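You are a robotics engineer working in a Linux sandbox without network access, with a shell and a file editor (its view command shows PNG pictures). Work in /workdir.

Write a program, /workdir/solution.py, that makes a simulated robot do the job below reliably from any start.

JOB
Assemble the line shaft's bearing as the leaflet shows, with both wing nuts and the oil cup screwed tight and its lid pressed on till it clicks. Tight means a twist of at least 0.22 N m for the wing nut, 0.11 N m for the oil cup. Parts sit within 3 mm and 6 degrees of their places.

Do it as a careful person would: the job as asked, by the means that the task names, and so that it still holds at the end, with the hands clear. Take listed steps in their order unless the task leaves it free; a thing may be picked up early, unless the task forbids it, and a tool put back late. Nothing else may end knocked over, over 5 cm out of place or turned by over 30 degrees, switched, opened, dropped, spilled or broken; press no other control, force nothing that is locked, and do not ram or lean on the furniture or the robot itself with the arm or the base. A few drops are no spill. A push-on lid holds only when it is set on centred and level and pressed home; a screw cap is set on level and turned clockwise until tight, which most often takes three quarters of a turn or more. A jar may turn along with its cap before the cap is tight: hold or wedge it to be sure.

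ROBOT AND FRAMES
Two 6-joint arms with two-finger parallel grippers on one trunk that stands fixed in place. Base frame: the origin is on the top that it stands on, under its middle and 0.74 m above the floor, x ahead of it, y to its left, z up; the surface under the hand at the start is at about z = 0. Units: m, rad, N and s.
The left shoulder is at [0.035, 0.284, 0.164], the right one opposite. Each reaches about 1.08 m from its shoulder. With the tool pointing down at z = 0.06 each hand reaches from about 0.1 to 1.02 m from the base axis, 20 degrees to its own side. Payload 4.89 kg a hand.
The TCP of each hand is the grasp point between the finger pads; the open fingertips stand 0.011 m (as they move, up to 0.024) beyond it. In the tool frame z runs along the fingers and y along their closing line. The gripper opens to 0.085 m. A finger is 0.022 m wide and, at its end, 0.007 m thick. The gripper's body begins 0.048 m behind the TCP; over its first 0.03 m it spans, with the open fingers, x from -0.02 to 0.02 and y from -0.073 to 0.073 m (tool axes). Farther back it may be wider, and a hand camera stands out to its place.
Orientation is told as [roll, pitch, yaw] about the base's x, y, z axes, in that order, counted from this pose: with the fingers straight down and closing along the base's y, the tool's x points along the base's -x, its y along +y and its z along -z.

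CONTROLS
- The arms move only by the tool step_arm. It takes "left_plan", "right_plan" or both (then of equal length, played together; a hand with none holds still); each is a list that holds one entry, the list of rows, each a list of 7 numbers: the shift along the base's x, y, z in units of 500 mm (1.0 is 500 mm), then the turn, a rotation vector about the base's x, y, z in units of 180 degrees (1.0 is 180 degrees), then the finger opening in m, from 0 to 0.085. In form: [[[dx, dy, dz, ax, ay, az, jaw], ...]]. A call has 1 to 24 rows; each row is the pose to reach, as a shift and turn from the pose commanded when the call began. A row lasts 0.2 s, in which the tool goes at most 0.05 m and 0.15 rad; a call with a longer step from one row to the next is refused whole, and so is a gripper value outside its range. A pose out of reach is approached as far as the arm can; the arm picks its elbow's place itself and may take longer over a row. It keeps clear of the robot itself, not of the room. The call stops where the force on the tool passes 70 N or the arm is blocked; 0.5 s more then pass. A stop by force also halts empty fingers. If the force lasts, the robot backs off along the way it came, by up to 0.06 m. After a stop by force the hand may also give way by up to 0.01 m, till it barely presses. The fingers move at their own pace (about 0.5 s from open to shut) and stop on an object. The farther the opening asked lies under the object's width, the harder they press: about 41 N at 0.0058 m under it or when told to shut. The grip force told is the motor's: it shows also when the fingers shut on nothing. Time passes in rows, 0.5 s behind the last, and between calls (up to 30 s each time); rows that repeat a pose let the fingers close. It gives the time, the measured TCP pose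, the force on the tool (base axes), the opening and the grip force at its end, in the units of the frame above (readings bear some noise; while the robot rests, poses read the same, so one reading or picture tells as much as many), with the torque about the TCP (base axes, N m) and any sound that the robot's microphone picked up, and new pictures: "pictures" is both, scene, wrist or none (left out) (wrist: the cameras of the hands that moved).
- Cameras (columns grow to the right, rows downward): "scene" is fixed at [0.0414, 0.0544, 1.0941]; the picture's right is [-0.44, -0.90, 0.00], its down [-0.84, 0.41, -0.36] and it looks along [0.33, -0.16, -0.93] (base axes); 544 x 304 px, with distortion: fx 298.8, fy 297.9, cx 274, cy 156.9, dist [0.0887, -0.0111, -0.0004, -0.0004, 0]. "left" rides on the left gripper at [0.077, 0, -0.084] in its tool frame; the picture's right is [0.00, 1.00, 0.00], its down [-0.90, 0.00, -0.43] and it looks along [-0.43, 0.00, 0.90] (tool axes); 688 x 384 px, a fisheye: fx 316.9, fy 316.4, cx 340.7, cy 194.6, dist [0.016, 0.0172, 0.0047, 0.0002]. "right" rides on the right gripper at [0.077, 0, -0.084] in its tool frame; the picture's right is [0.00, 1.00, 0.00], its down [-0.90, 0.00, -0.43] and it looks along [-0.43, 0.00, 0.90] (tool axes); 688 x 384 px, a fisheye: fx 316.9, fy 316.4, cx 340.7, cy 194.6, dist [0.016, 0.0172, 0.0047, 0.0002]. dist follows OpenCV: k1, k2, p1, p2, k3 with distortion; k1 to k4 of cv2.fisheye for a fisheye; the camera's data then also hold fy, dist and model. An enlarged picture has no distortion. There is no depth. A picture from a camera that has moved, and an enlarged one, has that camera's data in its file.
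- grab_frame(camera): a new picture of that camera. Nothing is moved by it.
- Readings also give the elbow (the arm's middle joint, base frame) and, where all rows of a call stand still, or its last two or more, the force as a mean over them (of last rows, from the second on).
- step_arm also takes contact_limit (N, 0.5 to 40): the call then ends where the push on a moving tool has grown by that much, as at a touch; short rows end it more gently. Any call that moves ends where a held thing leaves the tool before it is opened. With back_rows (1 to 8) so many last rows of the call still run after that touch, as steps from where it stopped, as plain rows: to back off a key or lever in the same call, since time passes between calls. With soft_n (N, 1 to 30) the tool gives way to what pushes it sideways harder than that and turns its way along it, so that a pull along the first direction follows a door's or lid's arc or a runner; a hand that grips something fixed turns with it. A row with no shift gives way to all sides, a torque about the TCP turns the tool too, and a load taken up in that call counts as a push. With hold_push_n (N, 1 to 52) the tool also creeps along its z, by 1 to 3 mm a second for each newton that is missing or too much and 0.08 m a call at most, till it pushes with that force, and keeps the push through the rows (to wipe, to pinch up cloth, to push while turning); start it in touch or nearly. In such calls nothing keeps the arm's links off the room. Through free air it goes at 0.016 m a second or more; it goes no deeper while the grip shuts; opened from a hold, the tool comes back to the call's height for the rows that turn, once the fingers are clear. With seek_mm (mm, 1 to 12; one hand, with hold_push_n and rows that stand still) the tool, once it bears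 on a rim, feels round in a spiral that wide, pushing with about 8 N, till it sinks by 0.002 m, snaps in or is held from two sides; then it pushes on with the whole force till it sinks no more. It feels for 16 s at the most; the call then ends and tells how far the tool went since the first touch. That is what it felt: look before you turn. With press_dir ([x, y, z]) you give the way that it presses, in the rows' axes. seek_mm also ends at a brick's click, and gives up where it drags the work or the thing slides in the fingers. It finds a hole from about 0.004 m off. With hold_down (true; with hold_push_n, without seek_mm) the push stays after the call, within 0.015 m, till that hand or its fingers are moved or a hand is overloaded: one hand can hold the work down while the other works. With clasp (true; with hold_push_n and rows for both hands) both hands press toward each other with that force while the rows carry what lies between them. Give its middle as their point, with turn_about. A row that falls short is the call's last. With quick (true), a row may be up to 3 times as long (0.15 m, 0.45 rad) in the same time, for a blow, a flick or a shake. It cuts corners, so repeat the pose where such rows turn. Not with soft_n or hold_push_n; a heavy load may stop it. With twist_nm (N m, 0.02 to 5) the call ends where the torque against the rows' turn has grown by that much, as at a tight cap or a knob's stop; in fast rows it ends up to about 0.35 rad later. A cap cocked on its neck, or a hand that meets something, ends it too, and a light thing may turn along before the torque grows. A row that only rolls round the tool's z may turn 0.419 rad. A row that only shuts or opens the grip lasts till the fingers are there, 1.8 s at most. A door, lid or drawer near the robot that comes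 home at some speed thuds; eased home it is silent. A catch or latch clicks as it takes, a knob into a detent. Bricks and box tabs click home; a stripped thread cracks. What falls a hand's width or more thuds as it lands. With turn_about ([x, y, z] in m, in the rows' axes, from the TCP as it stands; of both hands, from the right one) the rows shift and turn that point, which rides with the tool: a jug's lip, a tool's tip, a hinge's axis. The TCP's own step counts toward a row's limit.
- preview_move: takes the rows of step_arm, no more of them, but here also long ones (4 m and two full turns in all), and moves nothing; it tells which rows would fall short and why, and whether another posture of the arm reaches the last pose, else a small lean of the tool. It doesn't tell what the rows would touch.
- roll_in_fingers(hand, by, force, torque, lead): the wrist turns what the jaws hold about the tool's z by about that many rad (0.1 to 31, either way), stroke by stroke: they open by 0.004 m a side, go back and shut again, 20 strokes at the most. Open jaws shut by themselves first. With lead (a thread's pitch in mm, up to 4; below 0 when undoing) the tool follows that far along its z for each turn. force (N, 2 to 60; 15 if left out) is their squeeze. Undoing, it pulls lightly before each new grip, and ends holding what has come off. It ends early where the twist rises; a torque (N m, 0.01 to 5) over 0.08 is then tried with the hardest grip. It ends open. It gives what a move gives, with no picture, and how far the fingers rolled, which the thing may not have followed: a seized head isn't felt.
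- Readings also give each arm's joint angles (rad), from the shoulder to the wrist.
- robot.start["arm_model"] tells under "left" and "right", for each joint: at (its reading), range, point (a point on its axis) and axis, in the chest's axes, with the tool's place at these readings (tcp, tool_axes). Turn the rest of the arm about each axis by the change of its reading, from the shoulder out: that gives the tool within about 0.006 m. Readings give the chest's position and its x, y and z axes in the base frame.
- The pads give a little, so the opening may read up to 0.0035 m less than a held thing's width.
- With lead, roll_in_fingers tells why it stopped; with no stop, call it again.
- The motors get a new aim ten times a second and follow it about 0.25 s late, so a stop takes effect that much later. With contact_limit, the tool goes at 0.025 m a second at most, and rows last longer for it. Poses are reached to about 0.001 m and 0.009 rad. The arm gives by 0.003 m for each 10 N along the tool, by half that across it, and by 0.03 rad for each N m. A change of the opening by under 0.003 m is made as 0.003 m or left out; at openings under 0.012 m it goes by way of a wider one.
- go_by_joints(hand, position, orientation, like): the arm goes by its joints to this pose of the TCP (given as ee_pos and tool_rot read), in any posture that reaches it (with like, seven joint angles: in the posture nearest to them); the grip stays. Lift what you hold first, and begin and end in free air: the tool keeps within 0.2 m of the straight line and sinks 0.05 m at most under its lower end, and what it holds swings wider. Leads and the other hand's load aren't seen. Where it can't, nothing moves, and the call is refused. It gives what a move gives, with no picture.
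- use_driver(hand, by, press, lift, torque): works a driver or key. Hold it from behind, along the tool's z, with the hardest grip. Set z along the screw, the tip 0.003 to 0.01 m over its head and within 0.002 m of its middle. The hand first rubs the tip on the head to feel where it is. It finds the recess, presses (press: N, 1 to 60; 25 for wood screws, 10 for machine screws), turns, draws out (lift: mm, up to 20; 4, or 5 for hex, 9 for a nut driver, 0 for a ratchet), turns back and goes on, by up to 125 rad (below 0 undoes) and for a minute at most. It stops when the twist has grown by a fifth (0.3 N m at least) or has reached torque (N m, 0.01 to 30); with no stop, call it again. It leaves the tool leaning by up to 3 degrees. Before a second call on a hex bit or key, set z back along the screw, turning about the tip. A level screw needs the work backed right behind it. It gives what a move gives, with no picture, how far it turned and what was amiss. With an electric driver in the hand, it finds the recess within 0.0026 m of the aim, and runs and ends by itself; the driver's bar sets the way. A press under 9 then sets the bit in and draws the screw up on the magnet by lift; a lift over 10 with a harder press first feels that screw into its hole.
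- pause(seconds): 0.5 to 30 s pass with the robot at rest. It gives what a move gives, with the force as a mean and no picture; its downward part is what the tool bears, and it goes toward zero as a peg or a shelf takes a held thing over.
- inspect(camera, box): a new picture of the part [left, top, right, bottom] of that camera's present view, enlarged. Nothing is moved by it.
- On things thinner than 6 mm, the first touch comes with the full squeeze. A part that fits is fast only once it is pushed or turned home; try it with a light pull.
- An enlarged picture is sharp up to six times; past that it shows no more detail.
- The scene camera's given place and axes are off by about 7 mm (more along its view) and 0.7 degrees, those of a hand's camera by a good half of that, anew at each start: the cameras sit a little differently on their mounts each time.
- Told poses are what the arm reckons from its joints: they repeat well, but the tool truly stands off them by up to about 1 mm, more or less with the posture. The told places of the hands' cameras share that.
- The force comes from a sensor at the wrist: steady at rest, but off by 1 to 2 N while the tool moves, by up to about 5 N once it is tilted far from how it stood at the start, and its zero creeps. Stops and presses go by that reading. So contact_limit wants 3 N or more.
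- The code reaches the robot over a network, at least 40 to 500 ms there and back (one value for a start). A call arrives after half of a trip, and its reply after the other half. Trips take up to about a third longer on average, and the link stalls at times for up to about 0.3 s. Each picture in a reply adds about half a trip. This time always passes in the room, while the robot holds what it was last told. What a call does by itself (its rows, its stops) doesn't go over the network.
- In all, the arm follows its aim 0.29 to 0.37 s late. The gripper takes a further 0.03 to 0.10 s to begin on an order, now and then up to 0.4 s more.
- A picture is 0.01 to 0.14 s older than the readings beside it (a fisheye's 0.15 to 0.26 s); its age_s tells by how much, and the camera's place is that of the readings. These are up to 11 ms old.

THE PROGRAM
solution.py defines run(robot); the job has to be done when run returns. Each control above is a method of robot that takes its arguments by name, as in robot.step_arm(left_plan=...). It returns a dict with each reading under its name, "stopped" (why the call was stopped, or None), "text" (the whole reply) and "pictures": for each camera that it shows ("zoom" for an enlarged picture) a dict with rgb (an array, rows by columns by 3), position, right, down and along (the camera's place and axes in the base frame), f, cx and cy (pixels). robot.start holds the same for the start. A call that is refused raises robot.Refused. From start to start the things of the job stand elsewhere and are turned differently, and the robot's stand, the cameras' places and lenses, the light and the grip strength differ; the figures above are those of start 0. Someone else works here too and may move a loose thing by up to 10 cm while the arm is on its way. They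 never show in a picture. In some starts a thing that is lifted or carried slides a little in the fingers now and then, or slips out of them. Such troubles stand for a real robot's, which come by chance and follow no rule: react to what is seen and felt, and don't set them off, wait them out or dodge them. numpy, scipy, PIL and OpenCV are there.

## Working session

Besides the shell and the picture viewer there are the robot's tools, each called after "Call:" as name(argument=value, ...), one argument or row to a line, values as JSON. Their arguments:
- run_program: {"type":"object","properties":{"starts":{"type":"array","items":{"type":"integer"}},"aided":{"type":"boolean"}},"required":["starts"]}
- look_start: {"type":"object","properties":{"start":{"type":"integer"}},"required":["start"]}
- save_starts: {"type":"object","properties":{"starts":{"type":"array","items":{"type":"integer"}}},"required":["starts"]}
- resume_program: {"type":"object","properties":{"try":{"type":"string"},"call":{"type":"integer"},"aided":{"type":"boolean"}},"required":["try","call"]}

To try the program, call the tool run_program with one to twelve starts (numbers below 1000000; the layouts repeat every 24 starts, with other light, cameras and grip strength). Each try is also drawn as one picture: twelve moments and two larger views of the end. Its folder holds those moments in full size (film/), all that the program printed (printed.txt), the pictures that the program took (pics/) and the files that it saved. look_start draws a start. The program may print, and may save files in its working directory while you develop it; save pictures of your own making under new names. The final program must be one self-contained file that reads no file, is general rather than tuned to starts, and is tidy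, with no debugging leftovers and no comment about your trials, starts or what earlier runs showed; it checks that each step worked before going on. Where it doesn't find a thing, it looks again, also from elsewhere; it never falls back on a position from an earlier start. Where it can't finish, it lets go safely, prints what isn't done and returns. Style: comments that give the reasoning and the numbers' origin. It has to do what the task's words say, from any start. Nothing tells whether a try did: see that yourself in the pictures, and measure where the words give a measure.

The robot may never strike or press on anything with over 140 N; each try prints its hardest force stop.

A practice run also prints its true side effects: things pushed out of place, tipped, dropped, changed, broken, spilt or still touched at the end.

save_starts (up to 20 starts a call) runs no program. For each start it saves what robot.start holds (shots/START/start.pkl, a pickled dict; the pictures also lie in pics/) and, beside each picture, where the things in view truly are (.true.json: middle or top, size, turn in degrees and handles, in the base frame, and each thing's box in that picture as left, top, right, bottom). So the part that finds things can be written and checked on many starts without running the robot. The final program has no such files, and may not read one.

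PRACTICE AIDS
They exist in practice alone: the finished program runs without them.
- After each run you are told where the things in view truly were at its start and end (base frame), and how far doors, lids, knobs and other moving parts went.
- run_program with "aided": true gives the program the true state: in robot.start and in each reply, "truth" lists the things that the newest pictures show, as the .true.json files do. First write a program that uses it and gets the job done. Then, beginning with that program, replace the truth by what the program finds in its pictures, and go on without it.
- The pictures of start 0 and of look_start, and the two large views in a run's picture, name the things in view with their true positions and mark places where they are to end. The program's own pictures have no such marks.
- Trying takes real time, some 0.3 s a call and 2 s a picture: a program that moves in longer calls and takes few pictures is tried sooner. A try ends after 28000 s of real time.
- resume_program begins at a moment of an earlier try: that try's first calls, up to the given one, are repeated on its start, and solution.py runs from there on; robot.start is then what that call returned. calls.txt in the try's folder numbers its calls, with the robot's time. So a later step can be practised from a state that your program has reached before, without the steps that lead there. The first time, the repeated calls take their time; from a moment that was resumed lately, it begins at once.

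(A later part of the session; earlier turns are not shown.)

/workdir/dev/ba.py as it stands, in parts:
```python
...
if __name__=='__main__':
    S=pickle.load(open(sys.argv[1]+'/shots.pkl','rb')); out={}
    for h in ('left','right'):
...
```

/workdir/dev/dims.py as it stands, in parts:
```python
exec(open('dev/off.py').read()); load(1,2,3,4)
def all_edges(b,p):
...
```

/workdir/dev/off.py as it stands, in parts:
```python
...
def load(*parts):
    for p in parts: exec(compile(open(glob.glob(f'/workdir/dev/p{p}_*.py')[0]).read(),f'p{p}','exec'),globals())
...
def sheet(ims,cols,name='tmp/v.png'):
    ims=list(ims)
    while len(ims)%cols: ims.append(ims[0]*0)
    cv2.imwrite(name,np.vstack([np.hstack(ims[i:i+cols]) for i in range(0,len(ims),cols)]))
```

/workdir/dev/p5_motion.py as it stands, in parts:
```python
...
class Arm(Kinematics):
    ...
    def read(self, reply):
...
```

Call:
run_program(
  starts=[108,109],
  aided=true,
)

```text
start 108: the program ran to its end; ended at 198 s after 107 calls; force stops 0; side effects: none; picture: runs/009_start108/film.png
truly, at the start (base frame, m): bearing pedestal middle [0.318, 0.068, 0.05], turned -134.0 degrees; half brass middle [0.459, 0.415, 0.016], turned 172.0 degrees; half brass middle [0.38, 0.333, 0.023], turned 91.0 degrees; collared shaft middle [0.387, 0.27, 0.029], turned -89.0 degrees; boxwood spacer middle [0.217, 0.261, 0.006], turned 150.0 degrees; boxwood spacer middle [0.222, 0.409, 0.006], turned 76.0 degrees; iron yoke middle [0.225, -0.124, 0.028], turned 1.0 degrees; wing nut middle [0.327, -0.142, 0.017], turned -92.0 degrees; wing nut middle [0.263, -0.244, 0.017], turned -104.0 degrees; oil cup middle [0.468, -0.24, 0.014], turned -2.0 degrees; oil cup lid middle [0.216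, -0.214, 0.013], turned -20.0 degrees; bearing leaflet middle [0.602, 0.032, 0.133], turned -84.0 degrees; right bearing board middle [0.329, -0.216, 0.01], turned -92.0 degrees; left bearing board middle [0.345, 0.33, 0.015], turned -89.0 degrees
truly, at the end (base frame, m): bearing pedestal middle [0.318, 0.068, 0.05], turned -134.0 degrees; half brass middle [0.459, 0.415, 0.016], turned 172.0 degrees; half brass middle [0.38, 0.333, 0.023], turned 91.0 degrees; collared shaft middle [0.387, 0.27, 0.029], turned -89.0 degrees; boxwood spacer middle [0.217, 0.261, 0.006], turned 150.0 degrees; boxwood spacer middle [0.222, 0.409, 0.006], turned 76.0 degrees; iron yoke middle [0.225, -0.124, 0.028], turned 1.0 degrees; wing nut middle [0.327, -0.142, 0.017], turned -92.0 degrees; wing nut middle [0.263, -0.244, 0.017], turned -104.0 degrees; oil cup middle [0.468, -0.24, 0.014], turned -2.0 degrees; oil cup lid middle [0.216, -0.214, 0.013], turned -20.0 degrees; right bearing board middle [0.329, -0.216, 0.01], turned -92.0 degrees; bearing leaflet middle [0.602, 0.032, 0.133], turned -84.0 degrees; left bearing board middle [0.345, 0.33, 0.015], turned -89.0 degrees
truly, parts that move: cabbage seed drawer slides from 0 (shut) to 195 (open) mm: 0 at the start, 0 to 0 on the way, 0 at the end
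real 138.58330631256104 32

start 109: the program ran to its end; ended at 211 s after 105 calls; force stops 0; side effects: none; picture: runs/009_start109/film.png
truly, at the start (base frame, m): bearing pedestal middle [0.242, 0.066, 0.05], turned -93.0 degrees; half brass middle [0.2, 0.458, 0.018], turned -149.0 degrees; half brass middle [0.315, 0.337, 0.023], turned 90.0 degrees; collared shaft middle [0.334, 0.197, 0.018], turned 81.0 degrees; boxwood spacer middle [0.171, 0.252, 0.012], turned 152.0 degrees; boxwood spacer middle [0.397, 0.425, 0.006], turned 56.0 degrees; iron yoke middle [0.234, -0.258, 0.03], turned -15.0 degrees; wing nut middle [0.359, -0.092, 0.009], turned -99.0 degrees; wing nut middle [0.3, -0.338, 0.011], turned -18.0 degrees; oil cup middle [0.459, -0.282, 0.015], turned 151.0 degrees; oil cup lid middle [0.286, -0.151, 0.022], turned -127.0 degrees; bearing leaflet middle [0.546, 0.052, 0.133], turned -99.0 degrees; right bearing board middle [0.28, -0.215, 0.01], turned -90.0 degrees; left bearing board middle [0.28, 0.335, 0.015], turned -90.0 degrees; lantern leaflet middle [0.891, 0.32, 0.133], turned 90.0 degrees
truly, at the end (base frame, m): bearing pedestal middle [0.242, 0.066, 0.05], turned -93.0 degrees; half brass middle [0.2, 0.458, 0.018], turned -149.0 degrees; half brass middle [0.315, 0.337, 0.023], turned 90.0 degrees; collared shaft middle [0.334, 0.197, 0.018], turned 81.0 degrees; boxwood spacer middle [0.171, 0.252, 0.012], turned 152.0 degrees; boxwood spacer middle [0.397, 0.425, 0.006], turned 56.0 degrees; iron yoke middle [0.234, -0.258, 0.03], turned -15.0 degrees; wing nut middle [0.359, -0.092, 0.009], turned -99.0 degrees; wing nut middle [0.3, -0.338, 0.011], turned -18.0 degrees; oil cup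 middle [0.459, -0.282, 0.015], turned 151.0 degrees; oil cup lid middle [0.286, -0.151, 0.022], turned -127.0 degrees; right bearing board middle [0.28, -0.215, 0.01], turned -90.0 degrees; bearing leaflet middle [0.546, 0.052, 0.133], turned -99.0 degrees; left bearing board middle [0.28, 0.335, 0.015], turned -90.0 degrees; new carrot seed tin middle [0.37, -0.68, 0.141], turned -74.0 degrees
truly, parts that move: cabbage seed drawer slides from 0 (shut) to 195 (open) mm: 0 at the start, 0 to 0 on the way, 0 at the end
real 145.20099806785583 32
```

```bash
cd /workdir; ls runs; df -h . | tail -1
```

```text
002_start1
004_start0
005_start0
006_start0
007_start8
008_start2
009_start108
009_start109
/dev/vda        252G  1.8G   80G   3% /
```

Call:
run_program(
  starts=[97,99,101,103,106,107,110,113,117,118],
  aided=true,
)

```text
start 97: the program ran to its end; ended at 202 s after 105 calls; force stops 0; side effects: none; picture: runs/010_start97/film.png
truly, at the start (base frame, m): bearing pedestal middle [0.226, 0.044, 0.05], turned -128.0 degrees; half brass middle [0.235, 0.232, 0.018], turned -74.0 degrees; half brass middle [0.365, 0.337, 0.023], turned 90.0 degrees; collared shaft middle [0.37, 0.273, 0.029], turned -90.0 degrees; boxwood spacer middle [0.316, 0.218, 0.012], turned -20.0 degrees; boxwood spacer middle [0.259, 0.345, 0.016], turned -56.0 degrees; iron yoke middle [0.267, -0.221, 0.03], turned 51.0 degrees; wing nut middle [0.389, -0.091, 0.009], turned 13.0 degrees; wing nut middle [0.403, -0.338, 0.007], turned -180.0 degrees; oil cup middle [0.503, -0.299, 0.015], turned -48.0 degrees; oil cup lid middle [0.323, -0.336, 0.015], turned -74.0 degrees; bearing leaflet middle [0.583, 0.117, 0.133], turned -92.0 degrees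; left bearing board middle [0.33, 0.335, 0.015], turned -90.0 degrees
truly, at the end (base frame, m): bearing pedestal middle [0.226, 0.044, 0.05], turned -128.0 degrees; half brass middle [0.235, 0.232, 0.018], turned -74.0 degrees; half brass middle [0.365, 0.337, 0.023], turned 90.0 degrees; collared shaft middle [0.37, 0.273, 0.029], turned -90.0 degrees; boxwood spacer middle [0.316, 0.218, 0.012], turned -20.0 degrees; boxwood spacer middle [0.259, 0.345, 0.016], turned -56.0 degrees; iron yoke middle [0.267, -0.221, 0.03], turned 51.0 degrees; wing nut middle [0.389, -0.091, 0.009], turned 13.0 degrees; wing nut middle [0.403, -0.338, 0.007], turned -180.0 degrees; oil cup middle [0.503, -0.299, 0.015], turned -48.0 degrees; oil cup lid middle [0.323, -0.336, 0.015], turned -74.0 degrees; right bearing board middle [0.33, -0.215, 0.01], turned -90.0 degrees; left bearing board middle [0.33, 0.335, 0.015], turned -90.0 degrees; stone dish middle [0.23, -0.7, 0.146], turned -14.0 degrees
truly, parts that move: cabbage seed drawer slides from 0 (shut) to 195 (open) mm: 0 at the start, 0 to 0 on the way, 0 at the end
real 149.3321464061737 32

start 99: the program ran to its end; ended at 187 s after 107 calls; force stops 0; side effects: none; picture: runs/010_start99/film.png
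truly, at the start (base frame, m): bearing pedestal middle [0.238, 0.049, 0.05], turned 171.0 degrees; half brass middle [0.252, 0.235, 0.023], turned -130.0 degrees; half brass middle [0.365, 0.337, 0.023], turned 90.0 degrees; collared shaft middle [0.441, 0.446, 0.018], turned 12.0 degrees; boxwood spacer middle [0.253, 0.359, 0.016], turned -153.0 degrees; boxwood spacer middle [0.212, 0.443, 0.006], turned 23.0 degrees; iron yoke middle [0.214, -0.112, 0.027], turned -151.0 degrees; wing nut middle [0.357, -0.224, 0.017], turned -109.0 degrees; wing nut middle [0.419, -0.093, 0.017], turned 123.0 degrees; oil cup middle [0.324, -0.309, 0.014], turned -169.0 degrees; oil cup lid middle [0.443, -0.224, 0.012], turned 21.0 degrees; bearing leaflet middle [0.607, 0.075, 0.133], turned -85.0 degrees; left bearing board middle [0.33, 0.335, 0.015], turned -90.0 degrees; right bearing board middle [0.329, -0.178, 0.01], turned -95.0 degrees; lantern leaflet middle [0.941, 0.32, 0.133], turned 90.0 degrees
truly, at the end (base frame, m): bearing pedestal middle [0.238, 0.049, 0.05], turned 171.0 degrees; half brass middle [0.252, 0.235, 0.023], turned -130.0 degrees; half brass middle [0.365, 0.337, 0.023], turned 90.0 degrees; collared shaft middle [0.441, 0.446, 0.018], turned 12.0 degrees; boxwood spacer middle [0.253, 0.359, 0.016], turned -153.0 degrees; boxwood spacer middle [0.212, 0.443, 0.006], turned 23.0 degrees; iron yoke middle [0.214, -0.112, 0.027], turned -151.0 degrees; wing nut middle [0.357, -0.224, 0.017], turned -109.0 degrees; wing nut middle [0.419, -0.093, 0.017], turned 123.0 degrees; oil cup middle [0.324, -0.309, 0.014], turned -169.0 degrees; oil cup lid middle [0.443, -0.224, 0.012], turned 21.0 degrees; right bearing board middle [0.329, -0.178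, 0.01], turned -95.0 degrees; left bearing board middle [0.33, 0.335, 0.015], turned -90.0 degrees; bearing leaflet middle [0.607, 0.075, 0.133], turned -85.0 degrees
truly, parts that move: cabbage seed drawer slides from 0 (shut) to 195 (open) mm: 0 at the start, 0 to 0 on the way, 0 at the end
real 136.04347205162048 32

start 101: the program ran to its end; ended at 163 s after 106 calls; force stops 0; side effects: none; picture: runs/010_start101/film.png
truly, at the start (base frame, m): bearing pedestal middle [0.26, -0.068, 0.05], turned 3.0 degrees; half brass middle [0.188, 0.3, 0.013], turned 102.0 degrees; half brass middle [0.324, 0.175, 0.023], turned 90.0 degrees; collared shaft middle [0.396, 0.276, 0.023], turned 147.0 degrees; boxwood spacer middle [0.303, 0.08, 0.016], turned 118.0 degrees; boxwood spacer middle [0.222, 0.096, 0.016], turned 159.0 degrees; iron yoke middle [0.222, -0.378, 0.03], turned -23.0 degrees; wing nut middle [0.291, -0.491, 0.007], turned 24.0 degrees; wing nut middle [0.364, -0.451, 0.017], turned 13.0 degrees; oil cup middle [0.249, -0.234, 0.014], turned 109.0 degrees; oil cup lid middle [0.379, -0.262, 0.022], turned -115.0 degrees; stone dish middle [0.18, -0.85, 0.146], turned -14.0 degrees; bearing leaflet middle [0.535, -0.076, 0.133], turned -87.0 degrees; new carrot seed tin middle [0.37, -0.83, 0.141], turned -74.0 degrees; left bearing board middle [0.289, 0.173, 0.015], turned -90.0 degrees
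truly, at the end (base frame, m): bearing pedestal middle [0.26, -0.068, 0.05], turned 3.0 degrees; half brass middle [0.188, 0.3, 0.013], turned 102.0 degrees; half brass middle [0.324, 0.175, 0.023], turned 90.0 degrees; collared shaft middle [0.396, 0.276, 0.023], turned 147.0 degrees; boxwood spacer middle [0.303, 0.08, 0.016], turned 118.0 degrees; boxwood spacer middle [0.222, 0.096, 0.016], turned 159.0 degrees; iron yoke middle [0.222, -0.378, 0.03], turned -23.0 degrees; wing nut middle [0.291, -0.491, 0.007], turned 24.0 degrees; wing nut middle [0.364, -0.451, 0.017], turned 13.0 degrees; oil cup middle [0.249, -0.234, 0.014], turned 109.0 degrees; oil cup lid middle [0.379, -0.262, 0.022], turned -115.0 degrees; right bearing board middle [0.28, -0.365, 0.01], turned -90.0 degrees; new carrot seed tin middle [0.37, -0.83, 0.141], turned -74.0 degrees; bearing leaflet middle [0.535, -0.076, 0.133], turned -87.0 degrees; stone dish middle [0.18, -0.85, 0.146], turned -14.0 degrees
real 137.2288522720337 32

start 103: the program ran to its end; ended at 191 s after 105 calls; force stops 0; side effects: none; picture: runs/010_start103/film.png
truly, at the start (base frame, m): bearing pedestal middle [0.235, 0.095, 0.05], turned -164.0 degrees; half brass middle [0.443, 0.36, 0.018], turned 54.0 degrees; half brass middle [0.365, 0.337, 0.023], turned 90.0 degrees; collared shaft middle [0.243, 0.285, 0.028], turned 169.0 degrees; boxwood spacer middle [0.306, 0.36, 0.016], turned -13.0 degrees; boxwood spacer middle [0.106, 0.26, 0.006], turned 86.0 degrees; iron yoke middle [0.237, -0.139, 0.028], turned 1.0 degrees; wing nut middle [0.392, -0.158, 0.019], turned 97.0 degrees; wing nut middle [0.407, -0.33, 0.01], turned 92.0 degrees; oil cup middle [0.397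, -0.086, 0.018], turned 94.0 degrees; oil cup lid middle [0.369, -0.248, 0.022], turned -177.0 degrees; bearing leaflet middle [0.581, 0.056, 0.133], turned -87.0 degrees; right bearing board middle [0.337, -0.215, 0.01], turned -85.0 degrees; left bearing board middle [0.33, 0.335, 0.015], turned -90.0 degrees
truly, at the end (base frame, m): bearing pedestal middle [0.235, 0.095, 0.05], turned -164.0 degrees; half brass middle [0.443, 0.36, 0.018], turned 54.0 degrees; half brass middle [0.365, 0.337, 0.023], turned 90.0 degrees; collared shaft middle [0.243, 0.285, 0.028], turned 169.0 degrees; boxwood spacer middle [0.306, 0.36, 0.016], turned -13.0 degrees; boxwood spacer middle [0.106, 0.26, 0.006], turned 86.0 degrees; iron yoke middle [0.237, -0.139, 0.028], turned 1.0 degrees; wing nut middle [0.392, -0.158, 0.019], turned 97.0 degrees; wing nut middle [0.407, -0.33, 0.01], turned 92.0 degrees; oil cup middle [0.397, -0.086, 0.018], turned 94.0 degrees; oil cup lid middle [0.369, -0.248, 0.022], turned -177.0 degrees; right bearing board middle [0.337, -0.215, 0.01], turned -85.0 degrees; bearing leaflet middle [0.581, 0.056, 0.133], turned -87.0 degrees; left bearing board middle [0.33, 0.335, 0.015], turned -90.0 degrees
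truly, parts that move: cabbage seed drawer slides from 0 (shut) to 195 (open) mm: 0 at the start, 0 to 0 on the way, 0 at the end
real 142.28200912475586 32

start 106: the program ran to its end; ended at 197 s after 104 calls; force stops 0; side effects: none; picture: runs/010_start106/film.png
truly, at the start (base frame, m): bearing pedestal middle [0.2, -0.001, 0.05], turned 167.0 degrees; half brass middle [0.339, 0.383, 0.019], turned 170.0 degrees; half brass middle [0.315, 0.287, 0.023], turned 90.0 degrees; collared shaft middle [0.234, 0.171, 0.023], turned -47.0 degrees; boxwood spacer middle [0.227, 0.39, 0.016], turned 2.0 degrees; boxwood spacer middle [0.159, 0.292, 0.006], turned 18.0 degrees; iron yoke middle [0.222, -0.362, 0.03], turned -41.0 degrees; wing nut middle [0.279, -0.212, 0.017], turned -71.0 degrees; wing nut middle [0.361, -0.15, 0.012], turned 178.0 degrees; oil cup middle [0.337, -0.403, 0.014], turned -128.0 degrees; oil cup lid middle [0.354, -0.26, 0.023], turned -73.0 degrees; bearing leaflet middle [0.535, -0.024, 0.133], turned -99.0 degrees; right bearing board middle [0.279, -0.264, 0.01], turned -90.0 degrees; left bearing board middle [0.28, 0.285, 0.015], turned -90.0 degrees; lantern leaflet middle [0.891, 0.27, 0.133], turned 90.0 degrees
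truly, at the end (base frame, m): bearing pedestal middle [0.2, -0.001, 0.05], turned 167.0 degrees; half brass middle [0.339, 0.383, 0.019], turned 170.0 degrees; half brass middle [0.315, 0.287, 0.023], turned 90.0 degrees; collared shaft middle [0.234, 0.171, 0.023], turned -47.0 degrees; boxwood spacer middle [0.227, 0.39, 0.016], turned 2.0 degrees; boxwood spacer middle [0.159, 0.292, 0.006], turned 18.0 degrees; iron yoke middle [0.222, -0.362, 0.03], turned -41.0 degrees; wing nut middle [0.279, -0.212, 0.017], turned -71.0 degrees; wing nut middle [0.361, -0.15, 0.012], turned 178.0 degrees; oil cup middle [0.337, -0.403, 0.014], turned -128.0 degrees; oil cup lid middle [0.354, -0.26, 0.023], turned -73.0 degrees; right bearing board middle [0.279, -0.264, 0.01], turned -90.0 degrees; bearing leaflet middle [0.535, -0.024, 0.133], turned -99.0 degrees; new carrot seed tin middle [0.37, -0.73, 0.141], turned -74.0 degrees; left bearing board middle [0.28, 0.285, 0.015], turned -90.0 degrees; stone dish middle [0.18, -0.75, 0.146], turned -14.0 degrees
real 149.48280215263367 32

start 107: the program ran to its end; ended at 198 s after 105 calls; force stops 0; side effects: none; picture: runs/010_start107/film.png
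truly, at the start (base frame, m): bearing pedestal middle [0.229, -0.106, 0.05], turned 151.0 degrees; half brass middle [0.245, 0.259, 0.019], turned 80.0 degrees; half brass middle [0.371, 0.184, 0.023], turned 91.0 degrees; collared shaft middle [0.377, 0.12, 0.029], turned -89.0 degrees; boxwood spacer middle [0.238, 0.105, 0.016], turned 22.0 degrees; boxwood spacer middle [0.376, 0.311, 0.006], turned 7.0 degrees; iron yoke middle [0.316, -0.427, 0.03], turned -72.0 degrees; wing nut middle [0.417, -0.25, 0.007], turned -124.0 degrees; wing nut middle [0.218, -0.317, 0.01], turned -61.0 degrees; oil cup middle [0.366, -0.229, 0.014], turned -55.0 degrees; oil cup lid middle [0.22, -0.377, 0.013], turned 146.0 degrees; stone dish middle [0.23, -0.85, 0.146], turned -14.0 degrees; new carrot seed tin middle [0.42, -0.83, 0.141], turned -74.0 degrees; bearing leaflet middle [0.589, -0.069, 0.133], turned -81.0 degrees; cabbage seed drawer middle [0.372, -0.885, -0.037], slid to 0.0 (shut 0.0, open 0.195); left bearing board middle [0.336, 0.182, 0.015], turned -89.0 degrees
truly, at the end (base frame, m): bearing pedestal middle [0.229, -0.106, 0.05], turned 151.0 degrees; half brass middle [0.17, 0.23, 0.013], turned 86.0 degrees; half brass middle [0.371, 0.184, 0.023], turned 91.0 degrees; collared shaft middle [0.377, 0.12, 0.029], turned -89.0 degrees; boxwood spacer middle [0.238, 0.105, 0.016], turned 22.0 degrees; boxwood spacer middle [0.376, 0.311, 0.006], turned 7.0 degrees; iron yoke middle [0.316, -0.427, 0.03], turned -72.0 degrees; wing nut middle [0.417, -0.25, 0.007], turned -124.0 degrees; wing nut middle [0.218, -0.317, 0.01], turned -61.0 degrees; oil cup middle [0.366, -0.229, 0.014], turned -55.0 degrees; oil cup lid middle [0.22, -0.377, 0.013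], turned 146.0 degrees; right bearing board middle [0.333, -0.382, 0.01], turned -90.0 degrees; bearing leaflet middle [0.589, -0.069, 0.133], turned -81.0 degrees
truly, parts that move: cabbage seed drawer slides from 0 (shut) to 195 (open) mm: 0 at the start, 0 to 0 on the way, 0 at the end
ped the left arm was stopped: out of reach
real 142.94758534431458 31

start 110: the program ran to its end; ended at 192 s after 105 calls; force stops 0; side effects: none; picture: runs/010_start110/film.png
truly, at the start (base frame, m): bearing pedestal middle [0.229, 0.005, 0.05], turned -24.0 degrees; half brass middle [0.375, 0.418, 0.016], turned 74.0 degrees; half brass middle [0.365, 0.287, 0.023], turned 90.0 degrees; collared shaft middle [0.216, 0.123, 0.018], turned -108.0 degrees; boxwood spacer middle [0.449, 0.359, 0.006], turned -146.0 degrees; boxwood spacer middle [0.311, 0.403, 0.012], turned -109.0 degrees; iron yoke middle [0.291, -0.189, 0.03], turned -146.0 degrees; wing nut middle [0.428, -0.135, 0.009], turned -90.0 degrees; wing nut middle [0.214, -0.304, 0.008], turned -135.0 degrees; oil cup middle [0.421, -0.414, 0.015], turned 165.0 degrees; oil cup lid middle [0.342, -0.295, 0.022], turned -46.0 degrees; bearing leaflet middle [0.572, -0.061, 0.133], turned -90.0 degrees; right bearing board middle [0.329, -0.264, 0.01], turned -87.0 degrees; left bearing board middle [0.33, 0.285, 0.015], turned -90.0 degrees
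truly, at the end (base frame, m): bearing pedestal middle [0.229, 0.005, 0.05], turned -24.0 degrees; half brass middle [0.375, 0.418, 0.016], turned 74.0 degrees; half brass middle [0.365, 0.287, 0.023], turned 90.0 degrees; collared shaft middle [0.216, 0.123, 0.018], turned -108.0 degrees; boxwood spacer middle [0.449, 0.359, 0.006], turned -146.0 degrees; boxwood spacer middle [0.311, 0.403, 0.012], turned -109.0 degrees; iron yoke middle [0.291, -0.189, 0.03], turned -146.0 degrees; wing nut middle [0.428, -0.135, 0.009], turned -90.0 degrees; wing nut middle [0.214, -0.304, 0.008], turned -135.0 degrees; oil cup middle [0.421, -0.414, 0.015], turned 165.0 degrees; oil cup lid middle [0.342, -0.295, 0.022], turned -46.0 degrees; right bearing board middle [0.329, -0.264, 0.01], turned -87.0 degrees; bearing leaflet middle [0.572, -0.061, 0.133], turned -90.0 degrees; left bearing board middle [0.33, 0.285, 0.015], turned -90.0 degrees; cabbage seed drawer middle [0.372, -0.785, -0.037], slid to 0.0 (shut 0.0, open 0.195)
truly, parts that move: cabbage seed drawer slides from 0 (shut) to 195 (open) mm: 0 at the start, 0 to 0 on the way, 0 at the end
real 143.5909342765808 32

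start 113: the program ran to its end; ended at 179 s after 105 calls; force stops 0; side effects: none; picture: runs/010_start113/film.png
truly, at the start (base frame, m): bearing pedestal middle [0.317, 0.027, 0.05], turned 174.0 degrees; half brass middle [0.339, 0.426, 0.023], turned 65.0 degrees; half brass middle [0.365, 0.337, 0.023], turned 90.0 degrees; collared shaft middle [0.367, 0.213, 0.023], turned 139.0 degrees; boxwood spacer middle [0.451, 0.383, 0.006], turned -58.0 degrees; boxwood spacer middle [0.216, 0.339, 0.012], turned 92.0 degrees; iron yoke middle [0.219, -0.323, 0.027], turned -31.0 degrees; wing nut middle [0.356, -0.15, 0.017], turned -131.0 degrees; wing nut middle [0.436, -0.139, 0.011], turned 121.0 degrees; oil cup middle [0.372, -0.32, 0.025], turned -127.0 degrees; oil cup lid middle [0.414, -0.245, 0.022], turned -104.0 degrees; bearing leaflet middle [0.572, 0.036, 0.133], turned -92.0 degrees; left bearing board middle [0.33, 0.335, 0.015], turned -90.0 degrees; right bearing board middle [0.336, -0.241, 0.01], turned -83.0 degrees
truly, at the end (base frame, m): bearing pedestal middle [0.317, 0.027, 0.05], turned 174.0 degrees; half brass middle [0.339, 0.426, 0.023], turned 65.0 degrees; half brass middle [0.365, 0.337, 0.023], turned 90.0 degrees; collared shaft middle [0.367, 0.213, 0.023], turned 139.0 degrees; boxwood spacer middle [0.451, 0.383, 0.006], turned -58.0 degrees; boxwood spacer middle [0.216, 0.339, 0.012], turned 92.0 degrees; iron yoke middle [0.219, -0.323, 0.027], turned -31.0 degrees; wing nut middle [0.356, -0.15, 0.017], turned -131.0 degrees; wing nut middle [0.436, -0.139, 0.011], turned 121.0 degrees; oil cup middle [0.372, -0.32, 0.025], turned -127.0 degrees; oil cup lid middle [0.414, -0.245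, 0.022], turned -104.0 degrees; right bearing board middle [0.336, -0.241, 0.01], turned -83.0 degrees; left bearing board middle [0.33, 0.335, 0.015], turned -90.0 degrees; bearing leaflet middle [0.572, 0.036, 0.133], turned -92.0 degrees
truly, parts that move: cabbage seed drawer slides from 0 (shut) to 195 (open) mm: 0 at the start, 0 to 0 on the way, 0 at the end
real 140.79704427719116 32

start 117: the program ran to its end; ended at 192 s after 104 calls; force stops 0; side effects: none; picture: runs/010_start117/film.png
truly, at the start (base frame, m): bearing pedestal middle [0.303, -0.055, 0.05], turned 34.0 degrees; half brass middle [0.387, 0.366, 0.016], turned 94.0 degrees; half brass middle [0.365, 0.237, 0.023], turned 90.0 degrees; collared shaft middle [0.257, 0.342, 0.023], turned -164.0 degrees; boxwood spacer middle [0.436, 0.276, 0.013], turned -71.0 degrees; boxwood spacer middle [0.371, 0.106, 0.006], turned -174.0 degrees; iron yoke middle [0.219, -0.23, 0.028], turned 2.0 degrees; wing nut middle [0.273, -0.407, 0.017], turned -167.0 degrees; wing nut middle [0.407, -0.422, 0.016], turned 38.0 degrees; oil cup middle [0.429, -0.242, 0.025], turned 99.0 degrees; oil cup lid middle [0.27, -0.319, 0.022], turned -8.0 degrees; bearing leaflet middle [0.575, -0.141, 0.133], turned -90.0 degrees; right bearing board middle [0.33, -0.315, 0.01], turned -90.0 degrees; new carrot seed tin middle [0.42, -0.78, 0.141], turned -74.0 degrees
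truly, at the end (base frame, m): bearing pedestal middle [0.303, -0.055, 0.05], turned 34.0 degrees; half brass middle [0.387, 0.366, 0.016], turned 94.0 degrees; half brass middle [0.365, 0.237, 0.023], turned 90.0 degrees; collared shaft middle [0.257, 0.342, 0.023], turned -164.0 degrees; boxwood spacer middle [0.436, 0.276, 0.013], turned -71.0 degrees; boxwood spacer middle [0.371, 0.106, 0.006], turned -174.0 degrees; iron yoke middle [0.219, -0.23, 0.028], turned 2.0 degrees; wing nut middle [0.273, -0.407, 0.017], turned -167.0 degrees; wing nut middle [0.407, -0.422, 0.016], turned 38.0 degrees; oil cup middle [0.429, -0.242, 0.025], turned 99.0 degrees; oil cup lid middle [0.27, -0.319, 0.022], turned -8.0 degrees; right bearing board middle [0.33, -0.315, 0.01], turned -90.0 degrees; bearing leaflet middle [0.575, -0.141, 0.133], turned -90.0 degrees; new carrot seed tin middle [0.42, -0.78, 0.141], turned -74.0 degrees
real 139.76607656478882 32

start 118: the program ran to its end; ended at 174 s after 105 calls; force stops 0; side effects: none; picture: runs/010_start118/film.png
truly, at the start (base frame, m): bearing pedestal middle [0.237, -0.086, 0.05], turned 172.0 degrees; half brass middle [0.397, 0.279, 0.018], turned 18.0 degrees; half brass middle [0.362, 0.175, 0.023], turned 81.0 degrees; collared shaft middle [0.209, 0.112, 0.023], turned 38.0 degrees; boxwood spacer middle [0.342, 0.12, 0.016], turned -90.0 degrees; boxwood spacer middle [0.241, 0.261, 0.016], turned 42.0 degrees; iron yoke middle [0.212, -0.33, 0.026], turned 72.0 degrees; wing nut middle [0.346, -0.462, 0.007], turned -67.0 degrees; wing nut middle [0.341, -0.396, 0.017], turned 90.0 degrees; oil cup middle [0.44, -0.463, 0.014], turned 18.0 degrees; oil cup lid middle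 [0.291, -0.346, 0.022], turned 21.0 degrees; new carrot seed tin middle [0.42, -0.83, 0.141], turned -74.0 degrees; stone dish middle [0.23, -0.85, 0.146], turned -14.0 degrees; bearing leaflet middle [0.577, -0.017, 0.133], turned -87.0 degrees; cabbage seed drawer middle [0.372, -0.885, -0.037], slid to 0.0 (shut 0.0, open 0.195); left bearing board middle [0.327, 0.179, 0.015], turned -99.0 degrees
truly, at the end (base frame, m): bearing pedestal middle [0.237, -0.086, 0.05], turned 172.0 degrees; half brass middle [0.397, 0.279, 0.018], turned 18.0 degrees; half brass middle [0.362, 0.175, 0.023], turned 81.0 degrees; collared shaft middle [0.209, 0.112, 0.023], turned 38.0 degrees; boxwood spacer middle [0.342, 0.12, 0.016], turned -90.0 degrees; boxwood spacer middle [0.241, 0.261, 0.016], turned 42.0 degrees; iron yoke middle [0.212, -0.33, 0.026], turned 72.0 degrees; wing nut middle [0.346, -0.462, 0.007], turned -67.0 degrees; wing nut middle [0.341, -0.396, 0.017], turned 90.0 degrees; oil cup middle [0.44, -0.463, 0.014], turned 18.0 degrees; oil cup lid middle [0.291, -0.346, 0.022], turned 21.0 degrees; right bearing board middle [0.332, -0.325, 0.01], turned -99.0 degrees
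truly, parts that move: cabbage seed drawer slides from 0 (shut) to 195 (open) mm: 0 at the start, 0 to 0 on the way, 0 at the end
real 132.87636065483093 32
```

```bash
cd /workdir
cat > tmp/a.py <<'E'
exec(open('dev/off.py').read()); load(1)
ims=[]
for k,d in enumerate(sorted(glob.glob('runs/009*')+glob.glob('runs/010*'))):
    S=pickle.load(open(d+'/shots.pkl','rb')); W=[z for z in S if z['tag']=='wide']
    if k==0: sheet([cv2.resize(z['rgb'][:,:,::-1],(400,400),interpolation=cv2.INTER_AREA) for z in W],4,'tmp/w.png')
    im=cv2.resize(W[5 if k%2 else 1]['rgb'][60:560,94:594,::-1],(400,400),interpolation=cv2.INTER_AREA); cv2.putText(im,d[-3:],(5,20),0,0.6,(255,255,255),1); ims.append(im)
sheet(ims,4)
E
python3 tmp/a.py
```

```text
(no output)
```

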